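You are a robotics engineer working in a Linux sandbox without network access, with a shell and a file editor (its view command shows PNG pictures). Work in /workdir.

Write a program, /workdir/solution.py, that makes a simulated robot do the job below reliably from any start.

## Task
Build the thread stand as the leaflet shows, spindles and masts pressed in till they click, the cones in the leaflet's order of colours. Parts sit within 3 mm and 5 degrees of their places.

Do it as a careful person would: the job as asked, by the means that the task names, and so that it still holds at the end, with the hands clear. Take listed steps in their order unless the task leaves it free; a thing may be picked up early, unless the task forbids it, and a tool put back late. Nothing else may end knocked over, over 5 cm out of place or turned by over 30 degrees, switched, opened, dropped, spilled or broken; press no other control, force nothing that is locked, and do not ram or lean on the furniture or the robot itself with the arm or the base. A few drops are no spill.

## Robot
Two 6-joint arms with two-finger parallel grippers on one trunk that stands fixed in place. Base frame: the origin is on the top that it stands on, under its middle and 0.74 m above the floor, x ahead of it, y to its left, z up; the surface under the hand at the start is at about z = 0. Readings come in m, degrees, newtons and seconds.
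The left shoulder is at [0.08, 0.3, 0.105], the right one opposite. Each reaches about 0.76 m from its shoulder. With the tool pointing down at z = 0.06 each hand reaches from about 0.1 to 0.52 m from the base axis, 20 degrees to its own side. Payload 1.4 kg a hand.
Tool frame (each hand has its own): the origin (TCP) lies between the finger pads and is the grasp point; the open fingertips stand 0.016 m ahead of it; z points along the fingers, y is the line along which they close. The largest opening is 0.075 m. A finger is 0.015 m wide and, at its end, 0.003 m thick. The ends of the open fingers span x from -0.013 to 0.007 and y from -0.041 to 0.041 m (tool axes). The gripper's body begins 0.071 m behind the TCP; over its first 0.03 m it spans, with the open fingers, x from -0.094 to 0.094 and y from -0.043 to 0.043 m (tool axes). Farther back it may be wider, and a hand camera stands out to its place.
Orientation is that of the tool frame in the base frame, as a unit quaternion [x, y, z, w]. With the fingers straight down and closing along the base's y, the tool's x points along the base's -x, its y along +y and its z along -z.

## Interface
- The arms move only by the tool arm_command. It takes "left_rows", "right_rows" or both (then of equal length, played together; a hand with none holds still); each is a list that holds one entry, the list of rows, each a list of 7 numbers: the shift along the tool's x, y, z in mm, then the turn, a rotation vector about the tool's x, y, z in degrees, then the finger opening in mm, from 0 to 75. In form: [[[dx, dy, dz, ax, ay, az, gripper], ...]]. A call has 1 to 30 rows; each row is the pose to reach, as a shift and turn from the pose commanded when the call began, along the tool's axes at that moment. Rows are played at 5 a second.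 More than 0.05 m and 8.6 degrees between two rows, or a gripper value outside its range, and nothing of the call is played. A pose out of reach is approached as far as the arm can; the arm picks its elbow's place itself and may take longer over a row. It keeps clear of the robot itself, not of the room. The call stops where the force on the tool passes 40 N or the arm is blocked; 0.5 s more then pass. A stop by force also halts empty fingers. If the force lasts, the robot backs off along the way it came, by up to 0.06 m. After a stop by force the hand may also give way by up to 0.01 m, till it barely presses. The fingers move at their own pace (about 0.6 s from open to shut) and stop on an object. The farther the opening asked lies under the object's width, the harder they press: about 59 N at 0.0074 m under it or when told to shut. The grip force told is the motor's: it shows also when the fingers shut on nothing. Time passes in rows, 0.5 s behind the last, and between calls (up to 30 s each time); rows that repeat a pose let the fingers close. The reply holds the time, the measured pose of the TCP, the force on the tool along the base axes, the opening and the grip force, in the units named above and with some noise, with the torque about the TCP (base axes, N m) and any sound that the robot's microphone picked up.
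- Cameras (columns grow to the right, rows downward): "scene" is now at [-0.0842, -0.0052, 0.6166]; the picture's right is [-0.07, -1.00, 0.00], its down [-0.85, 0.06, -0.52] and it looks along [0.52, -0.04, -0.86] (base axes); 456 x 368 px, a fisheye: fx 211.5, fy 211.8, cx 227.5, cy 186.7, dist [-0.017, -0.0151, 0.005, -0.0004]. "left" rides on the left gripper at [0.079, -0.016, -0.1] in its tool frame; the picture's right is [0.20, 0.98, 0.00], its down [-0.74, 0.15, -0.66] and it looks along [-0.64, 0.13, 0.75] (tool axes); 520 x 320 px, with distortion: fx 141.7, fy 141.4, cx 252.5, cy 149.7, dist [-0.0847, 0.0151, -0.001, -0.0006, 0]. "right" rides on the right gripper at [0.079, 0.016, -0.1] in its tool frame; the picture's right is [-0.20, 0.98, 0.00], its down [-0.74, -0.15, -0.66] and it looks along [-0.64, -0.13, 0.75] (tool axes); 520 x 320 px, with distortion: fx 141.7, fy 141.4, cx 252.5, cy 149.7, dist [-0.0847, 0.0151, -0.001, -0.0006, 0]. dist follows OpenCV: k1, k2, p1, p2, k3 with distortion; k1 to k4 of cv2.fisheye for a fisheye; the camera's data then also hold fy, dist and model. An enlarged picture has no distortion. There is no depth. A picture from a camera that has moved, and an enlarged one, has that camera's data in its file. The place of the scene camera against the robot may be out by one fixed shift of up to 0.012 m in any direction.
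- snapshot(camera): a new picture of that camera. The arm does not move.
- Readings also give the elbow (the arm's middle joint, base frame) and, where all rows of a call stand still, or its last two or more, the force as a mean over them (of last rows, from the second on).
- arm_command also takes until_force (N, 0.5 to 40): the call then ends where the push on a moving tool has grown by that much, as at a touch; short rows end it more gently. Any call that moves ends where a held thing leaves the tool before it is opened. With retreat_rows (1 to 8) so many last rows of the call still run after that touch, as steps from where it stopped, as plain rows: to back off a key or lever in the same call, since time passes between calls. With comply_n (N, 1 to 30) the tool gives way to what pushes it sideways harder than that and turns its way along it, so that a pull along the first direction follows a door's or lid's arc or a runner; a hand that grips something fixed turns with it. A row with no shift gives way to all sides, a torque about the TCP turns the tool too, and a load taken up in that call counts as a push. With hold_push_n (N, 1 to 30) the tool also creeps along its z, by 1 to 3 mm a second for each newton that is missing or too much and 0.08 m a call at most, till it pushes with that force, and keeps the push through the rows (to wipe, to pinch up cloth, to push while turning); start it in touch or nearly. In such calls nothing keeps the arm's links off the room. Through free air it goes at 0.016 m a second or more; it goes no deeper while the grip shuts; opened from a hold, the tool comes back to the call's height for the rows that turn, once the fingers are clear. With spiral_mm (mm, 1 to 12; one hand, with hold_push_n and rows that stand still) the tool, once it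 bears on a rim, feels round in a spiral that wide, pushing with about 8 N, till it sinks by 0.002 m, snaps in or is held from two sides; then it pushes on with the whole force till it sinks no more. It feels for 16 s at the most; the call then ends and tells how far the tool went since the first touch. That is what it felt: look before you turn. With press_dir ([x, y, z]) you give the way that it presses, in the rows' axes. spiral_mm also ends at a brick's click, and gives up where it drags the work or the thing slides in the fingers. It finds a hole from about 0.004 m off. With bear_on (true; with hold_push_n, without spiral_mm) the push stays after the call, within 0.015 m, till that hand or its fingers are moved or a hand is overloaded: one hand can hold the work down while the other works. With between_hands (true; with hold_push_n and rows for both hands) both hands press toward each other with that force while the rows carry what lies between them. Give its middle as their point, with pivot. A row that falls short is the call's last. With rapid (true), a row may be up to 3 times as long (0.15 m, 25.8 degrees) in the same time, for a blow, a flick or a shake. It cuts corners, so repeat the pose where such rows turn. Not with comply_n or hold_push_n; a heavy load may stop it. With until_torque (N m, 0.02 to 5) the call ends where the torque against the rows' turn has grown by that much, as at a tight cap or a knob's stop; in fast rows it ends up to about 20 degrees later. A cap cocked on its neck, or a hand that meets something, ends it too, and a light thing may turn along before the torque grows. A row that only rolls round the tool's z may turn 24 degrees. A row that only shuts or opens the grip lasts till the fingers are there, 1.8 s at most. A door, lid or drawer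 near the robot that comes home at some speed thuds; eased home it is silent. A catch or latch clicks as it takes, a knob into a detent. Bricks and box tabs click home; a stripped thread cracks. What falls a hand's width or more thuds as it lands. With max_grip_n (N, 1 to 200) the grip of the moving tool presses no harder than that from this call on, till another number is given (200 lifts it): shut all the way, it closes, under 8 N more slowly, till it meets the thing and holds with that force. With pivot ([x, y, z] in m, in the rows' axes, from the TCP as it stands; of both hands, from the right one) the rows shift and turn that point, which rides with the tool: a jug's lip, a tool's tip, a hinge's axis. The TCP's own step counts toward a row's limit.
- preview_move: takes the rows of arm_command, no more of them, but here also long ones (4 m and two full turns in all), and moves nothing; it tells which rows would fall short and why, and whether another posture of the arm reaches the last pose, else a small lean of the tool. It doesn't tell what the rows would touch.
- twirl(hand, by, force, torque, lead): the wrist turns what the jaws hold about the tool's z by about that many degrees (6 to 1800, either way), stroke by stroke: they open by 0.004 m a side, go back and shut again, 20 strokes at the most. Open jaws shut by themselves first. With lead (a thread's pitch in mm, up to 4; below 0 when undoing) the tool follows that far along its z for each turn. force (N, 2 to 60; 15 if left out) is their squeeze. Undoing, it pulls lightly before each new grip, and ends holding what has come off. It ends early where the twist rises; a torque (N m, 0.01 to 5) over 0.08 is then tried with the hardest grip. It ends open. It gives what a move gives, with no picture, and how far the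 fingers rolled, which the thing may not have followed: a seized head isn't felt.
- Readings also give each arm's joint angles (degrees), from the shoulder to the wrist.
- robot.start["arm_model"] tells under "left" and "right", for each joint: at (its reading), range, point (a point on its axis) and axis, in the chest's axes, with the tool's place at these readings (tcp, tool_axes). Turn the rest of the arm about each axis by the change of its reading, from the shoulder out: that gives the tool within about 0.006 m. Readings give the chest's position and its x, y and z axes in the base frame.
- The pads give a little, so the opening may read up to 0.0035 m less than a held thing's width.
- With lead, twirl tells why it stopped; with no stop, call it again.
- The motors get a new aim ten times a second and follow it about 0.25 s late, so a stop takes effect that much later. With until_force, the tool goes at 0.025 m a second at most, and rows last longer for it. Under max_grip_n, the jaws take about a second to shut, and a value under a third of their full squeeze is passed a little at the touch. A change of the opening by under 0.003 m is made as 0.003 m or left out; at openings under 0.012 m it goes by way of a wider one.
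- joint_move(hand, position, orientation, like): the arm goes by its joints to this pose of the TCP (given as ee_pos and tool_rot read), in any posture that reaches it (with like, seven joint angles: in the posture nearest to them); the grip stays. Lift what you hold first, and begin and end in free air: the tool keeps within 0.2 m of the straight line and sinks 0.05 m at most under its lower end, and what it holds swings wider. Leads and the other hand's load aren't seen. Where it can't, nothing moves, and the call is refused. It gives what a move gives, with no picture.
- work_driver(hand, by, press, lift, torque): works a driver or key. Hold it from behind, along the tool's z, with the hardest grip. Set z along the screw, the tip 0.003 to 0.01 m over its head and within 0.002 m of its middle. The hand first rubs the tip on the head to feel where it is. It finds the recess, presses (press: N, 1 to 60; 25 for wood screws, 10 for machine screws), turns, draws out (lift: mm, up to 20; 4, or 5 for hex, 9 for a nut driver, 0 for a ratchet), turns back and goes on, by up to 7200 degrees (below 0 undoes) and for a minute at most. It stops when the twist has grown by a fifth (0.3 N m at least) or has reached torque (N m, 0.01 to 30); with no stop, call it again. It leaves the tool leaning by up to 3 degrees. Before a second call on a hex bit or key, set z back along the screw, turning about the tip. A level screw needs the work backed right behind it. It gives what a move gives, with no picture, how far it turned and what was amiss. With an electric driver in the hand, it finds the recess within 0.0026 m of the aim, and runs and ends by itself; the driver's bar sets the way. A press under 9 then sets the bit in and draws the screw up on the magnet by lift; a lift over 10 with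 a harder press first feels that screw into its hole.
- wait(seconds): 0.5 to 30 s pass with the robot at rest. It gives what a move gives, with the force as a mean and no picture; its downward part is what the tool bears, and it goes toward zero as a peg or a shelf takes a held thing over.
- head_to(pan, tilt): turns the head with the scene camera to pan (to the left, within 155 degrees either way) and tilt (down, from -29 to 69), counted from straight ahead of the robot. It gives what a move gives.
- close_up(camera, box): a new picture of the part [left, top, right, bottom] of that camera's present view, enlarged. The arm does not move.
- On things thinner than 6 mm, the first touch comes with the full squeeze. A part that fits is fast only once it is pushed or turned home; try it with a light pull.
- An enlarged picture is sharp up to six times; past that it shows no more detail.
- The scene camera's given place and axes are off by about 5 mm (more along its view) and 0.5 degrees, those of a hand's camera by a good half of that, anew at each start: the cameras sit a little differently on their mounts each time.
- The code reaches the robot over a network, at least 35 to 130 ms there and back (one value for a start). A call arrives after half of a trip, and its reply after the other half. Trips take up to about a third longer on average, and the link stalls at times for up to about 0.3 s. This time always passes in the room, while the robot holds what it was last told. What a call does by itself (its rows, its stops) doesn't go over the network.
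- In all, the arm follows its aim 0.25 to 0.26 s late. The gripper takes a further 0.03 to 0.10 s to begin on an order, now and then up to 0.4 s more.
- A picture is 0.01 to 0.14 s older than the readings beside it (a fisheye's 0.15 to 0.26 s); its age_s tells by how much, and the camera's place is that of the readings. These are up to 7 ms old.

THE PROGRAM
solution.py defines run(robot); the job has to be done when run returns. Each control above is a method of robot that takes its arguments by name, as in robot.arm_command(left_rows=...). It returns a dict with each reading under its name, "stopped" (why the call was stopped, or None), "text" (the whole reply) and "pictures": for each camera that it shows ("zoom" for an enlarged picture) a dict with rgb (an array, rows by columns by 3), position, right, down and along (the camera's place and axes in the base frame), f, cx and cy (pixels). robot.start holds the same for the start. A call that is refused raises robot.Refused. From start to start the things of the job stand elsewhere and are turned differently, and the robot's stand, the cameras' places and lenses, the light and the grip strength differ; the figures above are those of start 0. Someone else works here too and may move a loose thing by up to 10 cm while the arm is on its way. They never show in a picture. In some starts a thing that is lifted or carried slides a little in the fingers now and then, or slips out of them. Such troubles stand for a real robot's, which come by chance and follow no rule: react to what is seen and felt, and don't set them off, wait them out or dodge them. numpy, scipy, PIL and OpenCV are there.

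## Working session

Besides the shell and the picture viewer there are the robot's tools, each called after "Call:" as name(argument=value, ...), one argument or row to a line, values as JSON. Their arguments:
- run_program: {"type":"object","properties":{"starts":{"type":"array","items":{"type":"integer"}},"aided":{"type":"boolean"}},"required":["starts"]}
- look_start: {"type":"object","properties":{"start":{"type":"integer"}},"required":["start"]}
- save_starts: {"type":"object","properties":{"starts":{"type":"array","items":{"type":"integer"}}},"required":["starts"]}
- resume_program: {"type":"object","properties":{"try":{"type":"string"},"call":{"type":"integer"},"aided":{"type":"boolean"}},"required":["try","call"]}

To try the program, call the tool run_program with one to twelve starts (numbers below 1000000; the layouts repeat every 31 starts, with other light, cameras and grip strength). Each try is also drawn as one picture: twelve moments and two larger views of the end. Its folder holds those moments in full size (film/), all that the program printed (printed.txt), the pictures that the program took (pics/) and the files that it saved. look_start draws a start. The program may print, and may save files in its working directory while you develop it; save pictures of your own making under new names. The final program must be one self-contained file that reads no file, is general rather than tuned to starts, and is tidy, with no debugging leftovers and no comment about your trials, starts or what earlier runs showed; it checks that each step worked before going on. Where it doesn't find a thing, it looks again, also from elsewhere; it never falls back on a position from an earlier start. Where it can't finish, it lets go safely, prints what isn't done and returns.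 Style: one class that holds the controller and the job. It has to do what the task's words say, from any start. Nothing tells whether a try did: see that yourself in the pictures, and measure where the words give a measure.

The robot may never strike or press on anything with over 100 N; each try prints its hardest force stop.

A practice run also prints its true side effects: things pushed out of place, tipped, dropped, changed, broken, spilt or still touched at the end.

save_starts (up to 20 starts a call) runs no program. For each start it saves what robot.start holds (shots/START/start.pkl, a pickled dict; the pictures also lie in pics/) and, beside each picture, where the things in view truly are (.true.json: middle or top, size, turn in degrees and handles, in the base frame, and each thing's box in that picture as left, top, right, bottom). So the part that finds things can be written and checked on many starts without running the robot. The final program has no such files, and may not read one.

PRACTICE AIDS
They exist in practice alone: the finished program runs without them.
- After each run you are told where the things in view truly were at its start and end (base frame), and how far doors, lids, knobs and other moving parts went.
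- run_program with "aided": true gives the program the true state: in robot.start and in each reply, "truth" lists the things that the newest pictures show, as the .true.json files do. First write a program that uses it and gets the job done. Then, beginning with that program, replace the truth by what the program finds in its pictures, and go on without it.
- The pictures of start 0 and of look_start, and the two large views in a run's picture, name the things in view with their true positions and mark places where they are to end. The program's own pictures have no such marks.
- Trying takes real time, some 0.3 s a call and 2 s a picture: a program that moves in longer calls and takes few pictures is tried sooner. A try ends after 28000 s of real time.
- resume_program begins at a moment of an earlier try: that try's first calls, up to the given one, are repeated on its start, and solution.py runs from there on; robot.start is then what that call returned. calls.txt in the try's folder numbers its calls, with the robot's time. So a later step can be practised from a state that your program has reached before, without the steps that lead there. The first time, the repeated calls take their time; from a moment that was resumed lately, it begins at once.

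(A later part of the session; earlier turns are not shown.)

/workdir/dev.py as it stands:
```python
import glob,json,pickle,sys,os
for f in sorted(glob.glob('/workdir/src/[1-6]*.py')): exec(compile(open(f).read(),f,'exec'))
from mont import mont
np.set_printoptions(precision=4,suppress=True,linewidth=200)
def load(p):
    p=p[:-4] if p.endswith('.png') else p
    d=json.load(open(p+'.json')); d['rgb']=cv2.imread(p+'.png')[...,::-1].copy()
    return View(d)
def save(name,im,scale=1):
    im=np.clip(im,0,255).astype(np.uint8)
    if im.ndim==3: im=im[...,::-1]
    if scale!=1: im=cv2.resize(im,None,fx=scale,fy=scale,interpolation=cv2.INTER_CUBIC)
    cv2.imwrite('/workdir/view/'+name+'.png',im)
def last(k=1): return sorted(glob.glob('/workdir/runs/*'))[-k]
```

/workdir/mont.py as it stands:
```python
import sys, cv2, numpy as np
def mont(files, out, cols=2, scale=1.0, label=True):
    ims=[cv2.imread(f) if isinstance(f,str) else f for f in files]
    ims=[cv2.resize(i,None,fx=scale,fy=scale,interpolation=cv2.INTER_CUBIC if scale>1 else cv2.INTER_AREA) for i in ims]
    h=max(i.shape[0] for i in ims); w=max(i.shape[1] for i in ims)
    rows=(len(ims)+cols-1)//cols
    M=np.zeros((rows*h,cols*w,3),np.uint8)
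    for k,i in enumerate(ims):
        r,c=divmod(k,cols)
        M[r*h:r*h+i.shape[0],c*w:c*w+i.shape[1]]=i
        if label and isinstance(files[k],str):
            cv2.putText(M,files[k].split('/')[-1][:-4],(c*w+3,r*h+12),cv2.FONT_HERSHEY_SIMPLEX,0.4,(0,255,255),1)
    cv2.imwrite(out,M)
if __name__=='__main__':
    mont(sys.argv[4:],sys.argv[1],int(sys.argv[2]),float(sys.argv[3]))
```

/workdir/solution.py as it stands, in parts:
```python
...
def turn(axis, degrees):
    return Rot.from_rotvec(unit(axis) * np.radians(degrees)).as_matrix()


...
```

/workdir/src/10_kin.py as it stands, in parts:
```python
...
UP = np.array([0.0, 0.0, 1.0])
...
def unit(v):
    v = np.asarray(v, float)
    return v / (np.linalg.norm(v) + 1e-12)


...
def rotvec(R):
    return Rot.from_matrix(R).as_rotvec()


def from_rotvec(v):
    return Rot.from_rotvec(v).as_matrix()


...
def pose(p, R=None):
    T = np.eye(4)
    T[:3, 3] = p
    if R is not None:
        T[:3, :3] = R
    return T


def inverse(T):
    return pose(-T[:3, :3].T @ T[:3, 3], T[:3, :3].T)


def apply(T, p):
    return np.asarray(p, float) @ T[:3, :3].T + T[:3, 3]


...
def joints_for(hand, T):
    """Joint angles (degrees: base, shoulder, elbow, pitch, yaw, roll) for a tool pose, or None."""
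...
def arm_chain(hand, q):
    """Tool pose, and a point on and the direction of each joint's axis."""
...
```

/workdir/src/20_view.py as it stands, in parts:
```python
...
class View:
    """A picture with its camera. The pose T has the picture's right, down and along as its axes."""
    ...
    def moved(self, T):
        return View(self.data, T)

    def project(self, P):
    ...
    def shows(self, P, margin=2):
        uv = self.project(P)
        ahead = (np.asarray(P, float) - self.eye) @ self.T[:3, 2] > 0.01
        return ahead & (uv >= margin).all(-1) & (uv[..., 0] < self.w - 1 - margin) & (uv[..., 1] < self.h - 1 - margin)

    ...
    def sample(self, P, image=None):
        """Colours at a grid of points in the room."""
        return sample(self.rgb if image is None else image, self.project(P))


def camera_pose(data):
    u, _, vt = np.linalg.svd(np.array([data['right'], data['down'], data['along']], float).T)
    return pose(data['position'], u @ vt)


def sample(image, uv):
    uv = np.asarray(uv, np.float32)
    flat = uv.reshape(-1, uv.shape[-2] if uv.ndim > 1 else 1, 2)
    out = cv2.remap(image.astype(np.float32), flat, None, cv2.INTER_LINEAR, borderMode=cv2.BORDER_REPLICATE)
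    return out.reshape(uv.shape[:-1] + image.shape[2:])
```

View /workdir/view/a.png

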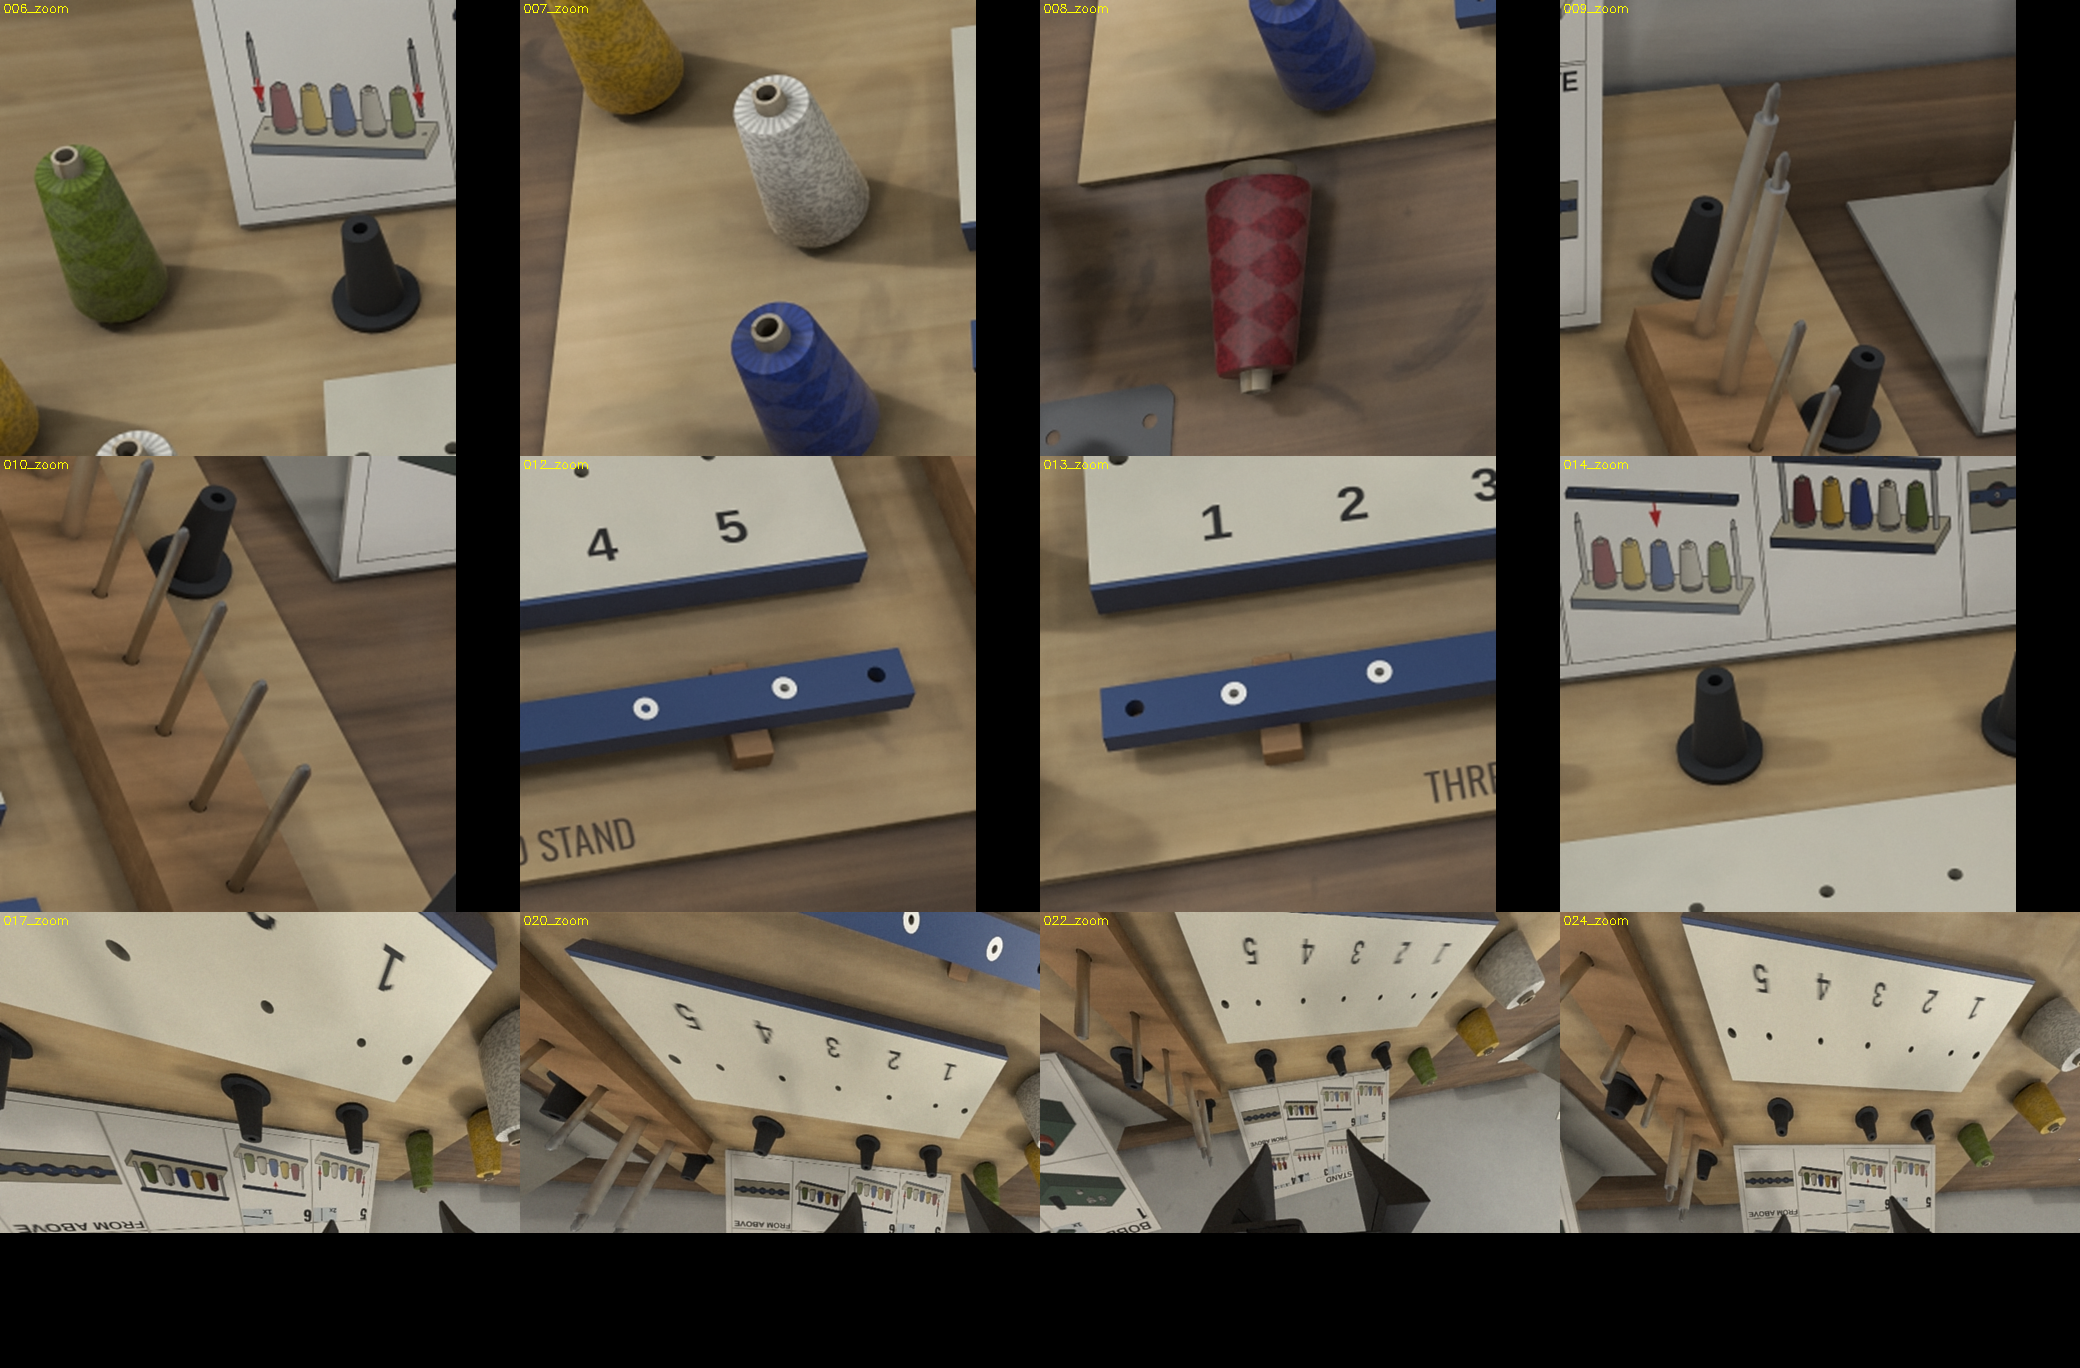

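```bash
cd /workdir; cat > src/30_base.py <<'EOF'


# ---------------------------------------------------------------- the stand's base
# Its frame: origin at the middle hole on the top face, x away from the numbers, y toward number 1.

MAT_Z, BASE_Z = 0.006, 0.030
BASE_FRONT, BASE_BACK, BASE_HALF = -0.063, 0.047, 0.170
SPINDLE_HOLES = np.array([[0.0, 0.058 * k, 0.0] for k in (2, 1, 0, -1, -2)])
MAST_HOLES = np.array([[0.0, 0.155, 0.0], [0.0, -0.155, 0.0]])
NUMBERS = np.array([[-0.0417, 0.1158, 0], [-0.0412, 0.0580, 0], [-0.0410, -0.0006, 0],
                    [-0.0407, -0.0585, 0], [-0.0405, -0.1160, 0]])
BASE_MARKS = np.vstack([SPINDLE_HOLES, MAST_HOLES, NUMBERS])
IS_NUMBER = np.arange(12) >= 7
BASE_CORNERS = np.array([[x, y, 0.0] for x in (BASE_FRONT, BASE_BACK) for y in (-BASE_HALF, BASE_HALF)])


def grid(xs, ys, z=0.0):
    return np.stack(np.broadcast_arrays(np.asarray(xs)[:, None], np.asarray(ys)[None, :], z), -1).astype(float)


def disc(radius):
    n = 2 * max(1, int(round(radius))) + 1
    return cv2.getStructuringElement(cv2.MORPH_ELLIPSE, (n, n))


def pale_ratio(rgb):
    return (rgb[..., 2] + 2.0) / (rgb[..., 0] + 2.0)


def dark_marks(view, frame, reach, step):
    """Holes and numbers on a pale face in the plane of `frame`: rows of x, y, is it a number."""
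    xs = np.arange(BASE_FRONT - reach, BASE_BACK + reach, step)
    ys = np.arange(-BASE_HALF - reach, BASE_HALF + reach, step)
    P = apply(frame, grid(xs, ys))
    rgb, shown = view.sample(P), view.shows(P)
    grey = cv2.GaussianBlur(rgb[..., :2].mean(-1), (0, 0), 0.0004 / step)
    size = int(0.015 / step) | 1
    ground = cv2.morphologyEx(grey, cv2.MORPH_CLOSE, np.ones((size, size), np.uint8))
    dark = 1 - grey / (ground + 1)
    count, labels, stats, _ = cv2.connectedComponentsWithStats((dark > 0.2).astype(np.uint8))
    marks, pad = [], int(0.004 / step)
    for k in range(1, count):
        c, r, w, h, area = stats[k]
        if not 0.004 < min(w, h) * step or max(w, h) * step > 0.032 or min(r, c) < pad:
            continue
        box = np.s_[r - pad:r + h + pad, c - pad:c + w + pad]
        body = (labels[box] == k).astype(np.uint8)
        core = cv2.dilate(body, disc(0.0015 / step)) > 0
        rim = (cv2.dilate(body, disc(0.003 / step)) > 0) & ~core
        if not shown[box][rim].all():
            continue
        low, level = np.percentile(grey[box][rim], [3, 50])
        if level < 60 or low < 0.8 * level or not 0.66 < np.median(pale_ratio(rgb[box][rim])) < 1.15:
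            continue
        number = max(w, h) * step > 0.0145
        depth = 1 - grey[box] / level
        if depth[core].max() < 0.25:
            continue
        weight = np.clip(depth - 0.07, 0, 1.0 if number else 0.25) * core
        i, j = ndimage.center_of_mass(weight)
        marks.append([xs[r - pad] + i * step, ys[c - pad] + j * step, number])
    return np.array(marks, float).reshape(-1, 3)


def match_marks(marks, reach):
    """Pairs (mark, model mark) under the likeliest shift, turn and scale of the pattern."""
    seen, model = marks[:, 0] + 1j * marks[:, 1], BASE_MARKS[:, 0] + 1j * BASE_MARKS[:, 1]
    alike = (marks[:, 2:] > 0) == IS_NUMBER
    i, j = np.nonzero(alike & (abs(seen[:, None] - model) < reach))
    if len(i) == 0:
        return []
    a, b = np.triu_indices(len(i), 1)
    apart = abs(model[j[a]] - model[j[b]]) > 0.05
    a, b = a[apart], b[apart]
    scale = (seen[i[a]] - seen[i[b]]) / (model[j[a]] - model[j[b]])
    a, scale = np.r_[a, np.arange(len(i))], np.r_[scale, np.ones(len(i))]
    near = abs(scale - 1) < min(0.04 + 3 * reach, 0.3)
    a, scale = a[near], scale[near]
    guess = seen[i[a], None] + scale[:, None] * (model - model[j[a], None])
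    miss = np.where(alike, abs(seen[:, None] - guess[:, None, :]), 1.0)
    slack = min(0.002 + reach / 8, 0.007)
    score = np.clip(1 - (miss.min(1) / slack) ** 2 / 2, 0, 1).sum(1) - 0.8 * abs(guess - model).mean(1) / reach
    miss = miss[np.argmax(score)]
    return [(miss[:, m].argmin(), m) for m in range(len(model)) if miss[:, m].min() < 1.4 * slack]


def base_edges(view, frame, reach):
    """Points on the outline of the pale top: model points, their outward normals, where they are seen."""
    eye = apply(inverse(frame), view.eye)
    along, across = np.arange(-0.162, 0.163, 0.012), np.arange(-0.055, 0.04, 0.01)
    sides = [(grid([BASE_FRONT], along)[0], [-1, 0, 0], 0)]
    if eye[0] < BASE_BACK:
        sides.append((grid([BASE_BACK], along)[0], [1, 0, 0], 2))
    sides += [(grid(across, [s * BASE_HALF])[:, 0], [0, s, 0], 2) for s in (1, -1) if s * eye[1] < BASE_HALF]
    found = []
    for points, normal, channel in sides:
        normal = np.array(normal, float)
        strip = np.linspace(-0.004, 0.004, 9)[:, None, None] * np.cross(UP, normal)
        for p in points:
            uv = view.project(apply(frame, np.array([p, p + 0.001 * normal, p + 0.001 * np.cross(UP, normal)])))
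            tangent = unit(uv[2] - uv[0])
            pixel = 0.001 / max(abs((uv[1] - uv[0]) @ [-tangent[1], tangent[0]]), 1e-3)
            if pixel > 0.004:
                continue
            half = int(min(reach / pixel, 12) * 2) + 7
            offsets = np.arange(-half, half + 1) * pixel / 2
            P = apply(frame, p + strip + offsets[:, None] * normal)
            if not view.shows(P).all():
                continue
            rgb = view.sample(P).mean(0)
            level = rgb[:, channel]
            k = 6 + int(np.argmax(level[4:-8] - level[8:-4]))
            inside, outside = level[k - 6:k - 3].mean(), level[k + 4:k + 7].mean()
            if outside > 0.85 * inside or inside < 50 or not 0.66 < pale_ratio(rgb[k - 5]) < 1.15:
                continue
            share = np.clip((level[k - 4:k + 5] - outside) / (inside - outside), 0, 1).sum()
            found.append((p, normal, p + normal * (offsets[k - 4] + (share - 0.5) * pixel / 2)))
    return found


def nudged(T, x):
    """The pose shifted by x[:3] and turned about its own origin by the rotation vector x[3:]."""
    return pose(T[:3, 3] + x[:3], from_rotvec(x[3:]) @ T[:3, :3])


class Sighting:
    """Features of the base seen in one picture; `view` holds the camera pose that fits them."""

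    def __init__(self, view, frame, pairs, marks, edges):
        self.view, self.marks, self.edges = view, len(pairs), len(edges)
        self.which = [m for _, m in pairs]
        self.model = np.array([BASE_MARKS[m] for _, m in pairs] * 2 + [e[0] for e in edges]).reshape(-1, 3)
        seen = [[*marks[i, :2], 0] for i, _ in pairs] * 2 + [e[2] for e in edges]
        self.uv = view.project(apply(frame, np.array(seen).reshape(-1, 3)))
        normals = [[1.0, 0.0]] * len(pairs) + [[0.0, 1.0]] * len(pairs)
        for p, normal, _ in edges:
            a, b = view.project(apply(frame, np.array([p, p + 0.001 * np.cross(UP, normal)])))
            normals.append(unit([a[1] - b[1], b[0] - a[0]]) * 0.6)
        self.normals = np.array(normals).reshape(-1, 2)

    def misses(self, camera, frame):
        """Pixels between the features and where this camera pose puts them."""
        self.view.T, kept = camera, self.view.T
        miss = ((self.view.project(apply(frame, self.model)) - self.uv) * self.normals).sum(1)
        self.view.T = kept
        return miss


def sight_base(view, frame, reach):
    """Registers the picture on the base, expected at `frame` within `reach` metres. None if it isn't seen."""
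    start, sighting = view.T, None
    spread = np.array([reach / 2] * 3 + [reach * 2.5] * 3)
    for rounds_left in (2, 1, 0)[reach < 0.012:]:
        marks = dark_marks(view, frame, reach + 0.006, 0.001 if reach > 0.012 else 0.0005)
        pairs = match_marks(marks, reach)
        edges = base_edges(view, frame, reach) if reach < 0.012 else []
        if len(pairs) < (4 if reach >= 0.012 else 1):
            return None
        sighting = Sighting(view, frame, pairs, marks, edges)
        now = np.r_[view.eye - start[:3, 3], rotvec(view.T[:3, :3] @ start[:3, :3].T)]
        for scale in (3.0, 0.4):
            now = least_squares(lambda x: np.r_[sighting.misses(nudged(start, x), frame), 0.3 * x / spread],
                                now, x_scale=0.01, loss='cauchy', f_scale=scale, max_nfev=25).x
        sighting.view = view = view.moved(nudged(start, now))
        reach = 0.003 if reach < 0.012 else 0.008
    miss = abs(sighting.misses(view.T, frame))
    sighting.inliers = int((miss < 0.8).sum())
    sighting.error = float(np.median(miss))
    return sighting if sighting.inliers >= max(8, 0.5 * len(miss)) else None
EOF
cat > t5.py <<'EOF'
from dev import *
import time
out={}
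for run in ['005_start10','005_start7','005_start18']:
    st,log=pickle.load(open(f'runs/{run}/log.pkl','rb'))
    F=pose([0.3675,-0.1,0.03])
    L=[]
    for h,r in log:
        v=View(r['pictures']['zoom']);t0=time.time()
        s=sight_base(v,F,0.05)
        if s is None: print(h,'none');continue
        D=s.view.T@inverse(v.T)
        if run=='005_start10' or h=='scene': print(h,'%.2fs'%(time.time()-t0),s.marks,s.edges,s.inliers,'%.2f'%s.error,'f%.0f'%v.f[0],np.round((s.view.eye-v.eye)*1000,1),np.round(np.degrees(rotvec(D[:3,:3])),2))
        L.append((h,r,s))
    out[run]=(st,L)
pickle.dump(out,open('cal.pkl','wb'))
EOF
python3 t5.py
```

```text
scene 0.14s 12 76 100 0.04 f766 [ 1.6 -6.2  9.2] [-0.04  0.22  0.43]
right 0.11s 5 32 42 0.04 f198 [  4.6 -12.4  -6.5] [-3.79  1.09 -0.13]
right 0.12s 12 76 100 0.04 f197 [ 3.3 -7.4 -0.8] [-3.91  1.15  0.29]
right 0.12s 11 52 72 0.05 f149 [-2.3 -3.  -3.1] [-1.62  2.56 -0.09]
right 0.12s 12 75 98 0.04 f194 [-1.8 -4.8  0.3] [-2.19  2.2  -0.06]
right 0.12s 12 68 91 0.03 f225 [ 3.8 -9.6 -6.2] [-4.2   0.84 -0.07]
right 0.11s 8 44 60 0.03 f186 [ 2.5 -8.9 -6.7] [-4.01  1.03  0.07]
right 0.11s 8 50 66 0.06 f221 [ 3.3 -9.4 -2.6] [-3.44  1.26 -0.12]
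right 0.12s 12 68 90 0.05 f238 [-1.2 -3.6  2.1] [-1.79  2.4   0.21]
right 0.12s 12 76 100 0.04 f260 [ 1.9 -5.2  0.9] [-2.47  2.3   0.12]
right none
right 0.12s 12 64 87 0.05 f137 [ 1.4 -7.1  0.5] [-3.05  2.    0.06]
right 0.10s 6 39 51 0.03 f188 [  3.3 -10.7  -3. ] [-3.57  1.42 -0.26]
right none
right 0.11s 12 76 100 0.03 f181 [ 1.9 -7.6 -5.9] [-3.1   1.94 -0.41]
right 0.11s 9 54 72 0.04 f211 [ 2.4 -8.7  1.2] [-2.95  1.58 -0.19]
right 0.09s 4 36 44 0.02 f130 [ 1.2 -8.6 -4.1] [-3.27  2.09 -0.08]
right 0.10s 5 43 51 0.02 f157 [-0.9 -3.4  1.6] [-1.99  2.66 -0.05]
right 0.11s 11 60 82 0.04 f195 [ 4.3 -8.5  0.7] [-3.65  1.42  0.02]
right 0.11s 11 76 97 0.05 f269 [ 2.  -4.9  3.1] [-2.62  2.28  0.15]
right 0.10s 6 37 49 0.04 f255 [  5.8 -12.   -3.8] [-3.86  0.75 -0.08]
right 0.11s 12 69 93 0.03 f232 [ 0.3 -5.7 -4. ] [-2.81  2.14  0.48]
right 0.11s 12 76 100 0.04 f179 [ 3.7 -9.2 -1.6] [-3.68  1.46 -0.36]
right 0.11s 12 76 100 0.05 f254 [ 1.  -5.1 -1.7] [-2.49  2.34  0.19]
right none
right 0.11s 12 76 100 0.05 f218 [ 3.1 -8.1 -1.3] [-3.37  1.82 -0.14]
right 0.11s 12 76 100 0.04 f178 [ 4.2 -7.1  0.6] [-3.57  1.56  0.09]
left 0.10s 7 45 59 0.04 f225 [-4.  -3.8 -3.2] [0.06 1.   1.06]
left 0.10s 8 47 63 0.04 f223 [-3.4 -4.  -4.4] [-0.01  1.04  0.88]
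left 0.10s 8 50 66 0.04 f148 [-2.4 -4.5 -3.7] [-0.97  0.7   0.62]
left 0.10s 9 56 74 0.04 f300 [-5.5 -4.7 -0.4] [-0.3   1.    1.09]
left none
left 0.11s 11 66 88 0.03 f188 [-3.9 -5.3 -2. ] [-0.51  0.89  0.62]
left 0.11s 11 65 87 0.04 f204 [-2.2 -5.3 -4.1] [-0.2   0.85  1.39]
left 0.10s 7 47 61 0.03 f215 [-5.2 -4.8 -4.9] [0.04 0.82 1.53]
left 0.10s 5 40 50 0.03 f130 [-2.6 -4.6 -3.2] [-1.17  0.44  0.34]
left 0.10s 8 52 68 0.03 f218 [-4.9 -4.5 -4.2] [0.05 0.76 1.57]
left 0.10s 8 47 63 0.03 f190 [-4.9 -4.8 -2.4] [-0.34  0.93  0.42]
left 0.11s 12 76 99 0.03 f203 [-1.  -4.  -3.1] [-1.15  0.33  1.2 ]
left 0.11s 12 67 90 0.05 f206 [-1.9 -5.3 -5.2] [-0.14  0.84  1.58]
left none
left 0.11s 12 62 86 0.04 f289 [-5.1 -5.3 -2.3] [-0.35  0.92  0.95]
left 0.11s 12 76 100 0.04 f217 [-0.6 -3.7 -3.3] [-1.27  0.36  1.16]
left 0.11s 12 55 79 0.05 f181 [-0.6 -4.  -3.5] [-0.9  0.7  0.6]
left 0.10s 7 44 58 0.04 f233 [-5.5 -4.8 -4.6] [0.08 1.01 0.88]
left 0.11s 12 76 100 0.04 f191 [-2.4 -5.2 -4.3] [-0.74  0.78  0.94]
left 0.10s 7 49 63 0.03 f199 [-9.  -4.3 -1.7] [-0.08  0.87  0.78]
left none
left 0.11s 12 63 87 0.03 f287 [-3.7 -4.7 -3.1] [-0.29  0.86  1.49]
left 0.11s 12 75 98 0.03 f195 [-0.8 -3.7 -3.1] [-1.22  0.26  1.28]
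left none
left 0.11s 12 65 89 0.04 f185 [-2.1 -5.2 -6.2] [-0.42  0.78  1.6 ]
left 0.11s 11 66 88 0.05 f157 [-2.6 -4.1 -2.4] [-0.98  0.58  0.45]
scene 0.13s 12 76 100 0.04 f766 [12.6  4.5  1.3] [ 0.02  0.32 -0.27]
right none
right none
right none
left none
left none
left none
left none
scene 0.12s 12 76 100 0.03 f766 [-3.   8.1 -0.5] [ 0.18  0.19 -0.11]
right none
right none
right none
right none
right none
left none
left none
left none
left none
```

```bash
cd /workdir; cat > t6.py <<'EOF'
from dev import *
cal=pickle.load(open('cal.pkl','rb'))
def torques(h,q):
    T,P,A=arm_chain(h,q)
    ms=[(1,1.4,(P[1]+P[2])/2),(2,1.0,(P[2]+P[3])/2),(3,0.45,(P[3]+P[4])/2),(4,0.4,apply(T,[-0.044,0,-0.15])),(5,0.6,apply(T,[-0.04,0,-0.09]))]
    return np.array([sum(np.cross(c-P[j],[0,0,-9.8*m])@A[j] for k,m,c in ms if k>=j) for j in range(6)])
np.set_printoptions(precision=2)
for run,(st,L) in cal.items():
  for h in ['right','left']:
    D=[]
    for hh,r,s in L:
        if hh!=h or s.marks<7: continue
        T=pose(r[h+'_ee_pos'],Rot.from_quat(r[h+'_tool_rot']).as_matrix())
        C=camera_pose(r['pictures']['zoom'])
        T0=pose(st[h+'_ee_pos'],Rot.from_quat(st[h+'_tool_rot']).as_matrix())
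        M=inverse(T0)@camera_pose(st['pictures'][h])
        T=C@inverse(M)
        q=joints_for(h,T); qc=joints_for(h,r['cmd'])
        D.append((q,torques(h,q),np.clip((qc-q)/0.15,-1,1),M,s.view.T))
    for use in ['off','off+sag','off+sag+play','off+sag+dir','all']:
        sig=np.r_[[2.0]*6,np.array([0,.3,.3,1,1,1])*('sag' in use or use=='all'),np.array([0,0,0,0,1,1])*0.5*('play' in use or use=='all'),np.ones(6)*0.5*('dir' in use or use=='all'),[0.003]*3,[0.005]*3,[0.003]*3,[0.005]*3]
        def res(x,raw=False):
            p=x*sig;o=[]
            for q,tq,dr,M,C in D:
                qq=q+p[:6]+p[6:12]*tq+p[12:18]*np.tanh(tq/0.05)+p[18:24]*dr
                E=nudged(pose([0.36,-0.1,0.03]),p[30:36])@pose([-0.36,0.1,-0.03])@arm_chain(h,qq)[0]@nudged(M,p[24:30])
                o.append(np.r_[(E[:3,3]-C[:3,3])*1000,np.degrees(rotvec(E[:3,:3]@C[:3,:3].T))])
            o=np.array(o)
            return o if raw else np.r_[(o/[.3,.3,.3,.07,.07,.07]).ravel(),x]
        x=least_squares(res,np.zeros(36)).x;p=x*sig
        print(run,h,len(D),use,'rms',res(x,1).std(0))
        if use=='all':print('   off',p[:6],'sag',p[6:12],'play',p[12:18],'dir',p[18:24],'\n   cam',p[24:27]*1000,np.degrees(p[27:30]),'base',p[30:33]*1000,np.degrees(p[33:]))
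EOF
python3 t6.py
```

```text
Traceback (most recent call last):
  File "/workdir/t6.py", line 13, in <module>
    T=pose(r[h+'_ee_pos'],Rot.from_quat(r[h+'_tool_rot']).as_matrix())
           ~^^^^^^^^^^^^^
KeyError: 'right_ee_pos'
```

```bash
cd /workdir; sed -i "/T=pose(r\[h+'_ee_pos'\]/d" t6.py; python3 t6.py; python3 -c "
from dev import *
st,log=pickle.load(open('runs/005_start10/log.pkl','rb'));print(log[3][1].keys(),log[3][1]['text'])"
```

```text
005_start10 right 18 off rms [0.61 0.43 0.52 0.1  0.11 0.18]
005_start10 right 18 off+sag rms [0.61 0.43 0.52 0.1  0.1  0.17]
005_start10 right 18 off+sag+play rms [0.61 0.41 0.51 0.1  0.11 0.15]
005_start10 right 18 off+sag+dir rms [0.55 0.4  0.47 0.09 0.11 0.11]
005_start10 right 18 all rms [0.54 0.39 0.47 0.09 0.12 0.11]
   off [-0.48  0.42 -1.28  3.76 -0.42 -0.55] sag [ 0.    0.    0.2  -0.06  2.01  0.04] play [ 0.   -0.   -0.   -0.   -0.12  0.19] dir [-0.12 -0.05 -0.05 -0.04 -0.05 -0.04] 
   cam [-0.42  0.54 -4.07] [ 0.06  0.15 -0.02] base [13.17  2.37 -2.92] [-0.15 -1.04  0.3 ]
005_start10 left 21 off rms [0.78 0.45 0.52 0.08 0.08 0.22]
005_start10 left 21 off+sag rms [0.75 0.42 0.39 0.06 0.08 0.19]
005_start10 left 21 off+sag+play rms [0.73 0.41 0.39 0.07 0.08 0.18]
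005_start10 left 21 off+sag+dir rms [0.39 0.26 0.29 0.04 0.08 0.06]
005_start10 left 21 all rms [0.39 0.27 0.28 0.04 0.08 0.06]
   off [ 0.48 -0.1  -0.68  0.01 -0.98 -1.64] sag [-0.    0.07  0.11  0.06  0.21  0.07] play [-0.    0.    0.    0.    0.09  0.36] dir [-0.15 -0.06 -0.02 -0.03 -0.11 -0.07] 
   cam [-2.55 -0.01  3.17] [ 0.18  0.18 -0.03] base [-1.54  1.5  -0.12] [ 0.27 -1.03  0.04]
005_start7 right 18 off rms [0.72 0.5  0.57 0.1  0.13 0.19]
005_start7 right 18 off+sag rms [0.73 0.5  0.55 0.09 0.12 0.17]
005_start7 right 18 off+sag+play rms [0.72 0.48 0.55 0.1  0.12 0.16]
005_start7 right 18 off+sag+dir rms [0.64 0.38 0.5  0.1  0.13 0.13]
005_start7 right 18 all rms [0.63 0.37 0.5  0.1  0.13 0.12]
   off [-1.23  0.29 -1.55  5.91  2.15  0.03] sag [-0.    0.03  0.18 -0.1   2.19  0.02] play [ 0.    0.    0.    0.   -0.13  0.1 ] dir [-0.11 -0.07 -0.03 -0.03 -0.08 -0.08] 
   cam [-1.49  0.63 -0.58] [ 0.05  0.14 -0.02] base [18.45 -0.49 -6.  ] [-0.05 -0.68  0.59]
005_start7 left 22 off rms [0.69 0.42 0.53 0.09 0.1  0.21]
005_start7 left 22 off+sag rms [0.67 0.39 0.43 0.07 0.09 0.17]
005_start7 left 22 off+sag+play rms [0.65 0.37 0.42 0.07 0.08 0.16]
005_start7 left 22 off+sag+dir rms [0.47 0.35 0.43 0.05 0.09 0.09]
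005_start7 left 22 all rms [0.45 0.32 0.42 0.06 0.09 0.08]
   off [ 0.07 -0.28 -1.23  1.62  0.39  1.25] sag [-0.    0.04  0.19  0.07 -0.34 -0.03] play [-0.   -0.   -0.    0.    0.19 -0.14] dir [-0.12 -0.03 -0.02 -0.02 -0.08 -0.04] 
   cam [ 2.35 -1.8  -3.26] [ 0.16 -0.21  0.05] base [ 3.06 -1.22 -6.01] [ 0.37 -0.67 -0.13]
005_start18 right 18 off rms [0.4  0.48 0.38 0.08 0.06 0.13]
005_start18 right 18 off+sag rms [0.43 0.47 0.36 0.07 0.06 0.12]
005_start18 right 18 off+sag+play rms [0.42 0.46 0.35 0.07 0.06 0.11]
005_start18 right 18 off+sag+dir rms [0.4  0.43 0.34 0.06 0.05 0.11]
005_start18 right 18 all rms [0.4  0.43 0.33 0.06 0.05 0.11]
   off [ 0.07  0.46 -0.56  1.26 -0.93 -0.15] sag [-0.    0.04  0.12  0.12  1.3   0.05] play [ 0.    0.   -0.    0.   -0.07  0.26] dir [-0.06 -0.06 -0.02 -0.02 -0.03 -0.05] 
   cam [-2.81  1.23  0.76] [ 0.08 -0.2  -0.03] base [5.37 1.55 2.13] [ 0.06 -1.16  0.1 ]
005_start18 left 18 off rms [0.84 0.43 0.52 0.08 0.09 0.22]
005_start18 left 18 off+sag rms [0.81 0.36 0.41 0.05 0.08 0.19]
005_start18 left 18 off+sag+play rms [0.77 0.35 0.39 0.06 0.09 0.18]
005_start18 left 18 off+sag+dir rms [0.42 0.31 0.34 0.04 0.09 0.08]
005_start18 left 18 all rms [0.4  0.3  0.34 0.05 0.08 0.08]
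   off [-0.3  -0.19 -1.44 -0.33  0.44 -0.04] sag [ 0.    0.05  0.11  0.18 -0.14  0.07] play [ 0.   -0.    0.   -0.    0.12  0.37] dir [-0.15 -0.03  0.02 -0.   -0.14 -0.06] 
   cam [-1.77 -1.16  1.05] [-0.06 -0.1   0.03] base [-4.47  0.13 -3.15] [ 0.27 -0.49  0.27]
dict_keys(['stopped', 'text', '1.05 times; it has an f, cx and cy of its own', 'truth', 'pictures', 'cmd']) 1.05 times; it has an f, cx and cy of its own
```

```bash
cd /workdir
cat > t7.py <<'EOF'
from dev import *
ims=[]
for s in [0,1,9,11,12,14]:
    v=load(f'shots/{s}/pics/000_scene')
    b=[t for t in json.load(open(f'shots/{s}/pics/000_scene.true.json'))['things'] if t['name']=='stand base'][0]
    F=pose([*b['centre'][:2],0],turn(UP,b['yaw']+90))@pose([0.0095,0,0])
    xs=np.arange(0.45,-0.4,-0.002);ys=np.arange(0.8,-0.7,-0.002)
    im=np.ascontiguousarray(v.sample(apply(F,grid(xs,ys,0.003))))
    for x in np.arange(-0.4,0.45,0.1):
        for y in np.arange(-0.7,0.8,0.1):
            cv2.circle(im,(int((0.8-y)/0.002),int((0.45-x)/0.002)),1 if abs(x)+abs(y)>1e-6 else 3,(0,255,255),-1)
    ims.append(np.clip(im[...,::-1]*1.2,0,255).astype(np.uint8))
mont(ims,'view/a.png',2)
EOF
python3 t7.py
```

```text
(no output)
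```

View /workdir/view/a.png

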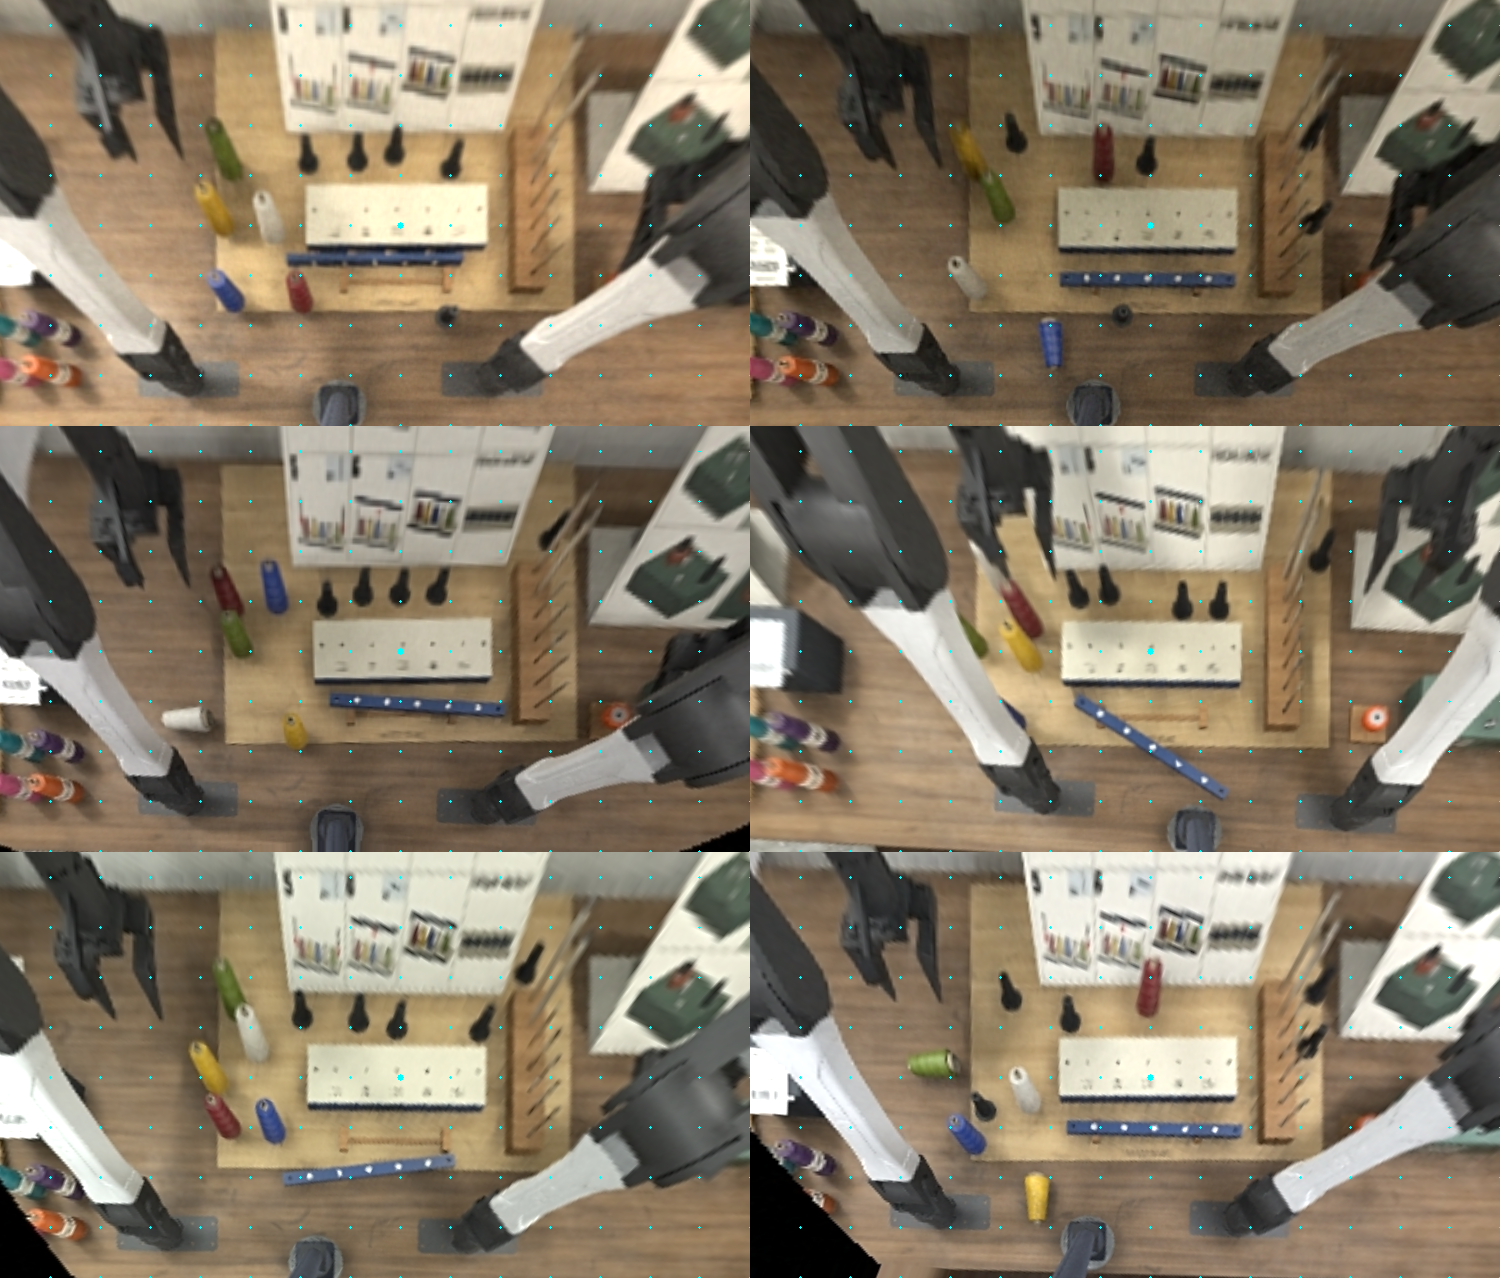

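```bash
cd /workdir; cat > t6.py <<'EOF'
from dev import *
cal=pickle.load(open('cal.pkl','rb'))
def torques(q,T,P,A):
    ms=[(1,1.4,(P[1]+P[2])/2),(2,1.0,(P[2]+P[3])/2),(3,0.45,(P[3]+P[4])/2),(4,0.4,apply(T,[-0.044,0,-0.15])),(5,0.6,apply(T,[-0.04,0,-0.09]))]
    M=np.array([sum(np.cross(c-P[j],[0,0,-9.8*m]) for k,m,c in ms if k>=j) for j in range(6)])
    return M
np.set_printoptions(precision=2)
def twist(p,a,c): return np.r_[np.cross(a,c-p)*1000*np.pi/180,a]
for run,(st,L) in cal.items():
  for h in ['right','left']:
    rows=[];Y=[]
    for hh,r,s in L:
        if hh!=h or s.marks<7: continue
        C=camera_pose(r['pictures']['zoom'])
        T0=pose(st[h+'_ee_pos'],Rot.from_quat(st[h+'_tool_rot']).as_matrix())
        M=inverse(T0)@camera_pose(st['pictures'][h])
        T=C@inverse(M)
        q=joints_for(h,T); qc=joints_for(h,r['cmd']); _,P,A=arm_chain(h,q); G=torques(q,T,P,A); tq=(G*A).sum(1)
        c=(C[:3,3]+s.view.eye)/2; dr=np.clip((qc-q)/0.15,-1,1)
        F={}
        F['off']=([twist(P[j],A[j],c) for j in range(6)],2)
        F['sag']=([twist(P[j],A[j],c)*tq[j] for j in range(1,6)],1)
        F['play']=([twist(P[j],A[j],c)*np.tanh(tq[j]/0.05) for j in (4,5)],0.5)
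        F['dir']=([twist(P[j],A[j],c)*dr[j] for j in range(6)],0.2)
        F['camT']=([np.r_[T[:3,k],0,0,0] for k in range(3)],3)
        F['camR']=([twist(c,T[:3,k],c) for k in range(3)],0.3)
        F['footT']=([np.eye(6)[k] for k in range(3)],8)
        F['footR']=([twist(P[0],np.eye(3)[k],c) for k in range(2)],0.3)
        F['toolR']=([twist(P[4],T[:3,k],c) for k in range(2)],3)
        F['len']=([np.r_[unit(P[j+1]-P[j]),0,0,0] for j in (1,2,3)],3)
        F['gain']=([twist(P[j],A[j],c)*(q[j]-[0,20,80,40,0,0][j])/50 for j in range(6)],1)
        F['flex']=([twist(P[j],G[j]-A[j]*tq[j],c) for j in (0,3,4,5)],0.5)
        F['bend']=([twist(P[j],np.cross(A[j],A[j+1] if j in(0,3,4) else unit(P[j+1]-P[j])),c) for j in range(5)],0.5)
        rows.append(F);Y.append(np.r_[(s.view.eye-C[:3,3])*1000,np.degrees(rotvec(s.view.T[:3,:3]@C[:3,:3].T))])
    W=np.tile(1/np.array([.2,.2,.2,.05,.05,.05]),len(Y));Y=np.concatenate(Y)
    b=['off','sag','dir','camT','camR','footT','footR']
    o=[]
    for extra in [[],['play'],['toolR'],['len'],['gain'],['flex'],['bend'],['play','toolR','len','gain','flex','bend']]:
        use=b+extra
        Am=np.vstack([np.hstack([np.array(F[k][0]).T*F[k][1] for k in use]) for F in rows])*W[:,None]
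        x=np.linalg.solve(Am.T@Am+np.eye(Am.shape[1]),Am.T@(Y*W));e=Am@x-Y*W
        o.append('%s %.0f'%('+'.join(extra)[:8],e@e+x@x+np.linalg.slogdet(Am.T@Am+np.eye(len(x)))[1]))
    print(run,h,o,(e/W).reshape(-1,6).std(0))
    i=0;t=''
    for k in use:
        n=len(rows[0][k][0]);t+=f'{k}{x[i:i+n]*rows[0][k][1]} ';i+=n
    print('   ',t)
EOF
python3 t6.py
```

```text
005_start10 right [' 747', 'play 741', 'toolR 757', 'len 750', 'gain 740', 'flex 752', 'bend 684', 'play+too 659'] [0.37 0.35 0.45 0.08 0.1  0.08]
    off[ 0.07 -0.11  0.31  2.59 -0.96 -1.09] sag[ 1.03 -0.14  0.43 -0.91  0.02] dir[-0.13 -0.04 -0.05  0.01 -0.03 -0.02] camT[-0.59  0.78 -3.54] camR[-0.09  0.03  0.02] footT[12.27  2.29 -5.79] footR[-0.21 -1.02] play[-0.19  0.09] toolR[-0.1   0.28] len[-3.86 -1.98 -3.06] gain[-0.12 -1.08  0.45  0.22 -1.63 -0.13] flex[-0.81 -0.53 -0.15 -0.33] bend[-0.47 -0.12  0.14  0.38  0.26] 
005_start10 left [' 466', 'play 464', 'toolR 475', 'len 464', 'gain 464', 'flex 461', 'bend 475', 'play+too 479'] [0.35 0.25 0.24 0.04 0.08 0.04]
    off[ 0.28 -0.12 -1.08  0.82 -0.95 -1.57] sag[ 0.21  0.12 -0.75  0.54 -0.02] dir[-0.16 -0.06 -0.01 -0.02 -0.09 -0.04] camT[-2.29  0.3   4.06] camR[ 0.01  0.11 -0.04] footT[-3.75  1.83 -9.63] footR[ 0.22 -1.14] play[ 0.06 -0.08] toolR[0.23 0.22] len[ 2.85  1.71 -2.3 ] gain[-0.19 -0.73 -0.66 -0.72 -0.08 -0.26] flex[-0.13 -0.3  -0.16 -0.02] bend[-0.02 -0.04 -0.06 -0.06  0.22] 
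005_start7 right [' 876', 'play 867', 'toolR 884', 'len 841', 'gain 838', 'flex 877', 'bend 756', 'play+too 696'] [0.34 0.3  0.4  0.1  0.11 0.11]
    off[-0.02 -0.24 -0.37  5.05  1.48 -0.64] sag[ 1.07 -0.08  0.33  0.96 -0.02] dir[-0.16 -0.06 -0.02  0.02 -0.04 -0.07] camT[-2.2   1.02 -0.89] camR[-0.16 -0.01  0.11] footT[19.01 -1.41 -7.54] footR[-0.05 -0.65] play[ 0.01 -0.08] toolR[-0.04  0.08] len[-4.23 -2.36 -3.39] gain[-0.24 -1.23  0.28  0.16 -0.66 -0.04] flex[-0.82 -0.28 -0.36 -0.11] bend[-0.32  0.08  0.5   0.41  0.23] 
005_start7 left [' 644', 'play 615', 'toolR 652', 'len 632', 'gain 644', 'flex 644', 'bend 660', 'play+too 632'] [0.43 0.31 0.35 0.06 0.08 0.08]
    off[-0.21  0.19 -1.96  2.14  0.48  1.27] sag[ 0.92  0.23 -0.56  0.98 -0.01] dir[-0.11 -0.03 -0.02 -0.02 -0.07 -0.05] camT[ 2.48 -1.6  -1.52] camR[-0.08 -0.03  0.01] footT[  3.35  -1.08 -11.85] footR[ 0.4  -0.69] play[ 0.21 -0.04] toolR[ 0.25 -0.12] len[ 1.13 -0.9  -4.09] gain[-0.06 -0.68 -0.3  -0.37  0.31 -0.01] flex[-0.82  0.22 -0.21  0.03] bend[ 0.01 -0.07  0.02 -0.02  0.24] 
005_start18 right [' 530', 'play 530', 'toolR 538', 'len 533', 'gain 546', 'flex 533', 'bend 517', 'play+too 546'] [0.33 0.4  0.29 0.05 0.06 0.1 ]
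    off[ 0.44  0.9  -0.54  0.59 -1.25 -0.47] sag[0.58 0.06 0.63 0.43 0.05] dir[-0.08 -0.05 -0.01  0.01 -0.02 -0.06] camT[-2.68  1.35  0.08] camR[ 0.    0.04 -0.06] footT[ 4.48  1.98 -1.55] footR[ 0.1  -1.11] play[0.03 0.26] toolR[-0.06 -0.29] len[-2.99 -2.35 -0.06] gain[ 0.02  0.14  0.41  0.33 -0.3  -0.01] flex[-0.5  -0.19 -0.16 -0.05] bend[0.12 0.2  0.32 0.23 0.19] 
005_start18 left [' 465', 'play 457', 'toolR 474', 'len 458', 'gain 448', 'flex 459', 'bend 470', 'play+too 466'] [0.33 0.27 0.32 0.05 0.07 0.06]
    off[-0.35  0.29 -1.47  0.58  0.3  -0.18] sag[-0.1   0.1  -0.5   0.63  0.01] dir[-0.15 -0.03  0.03  0.01 -0.11 -0.03] camT[-1.9  -1.14  0.59] camR[-0.06 -0.01  0.05] footT[-7.53 -0.8  -5.83] footR[ 0.19 -0.67] play[0.03 0.05] toolR[-0.08  0.03] len[ 0.89  1.34 -0.72] gain[-0.41  0.02 -0.33 -0.57  0.23 -0.16] flex[ 0.1   0.6  -0.1   0.05] bend[ 0.24  0.22  0.04  0.06 -0.26] 
```

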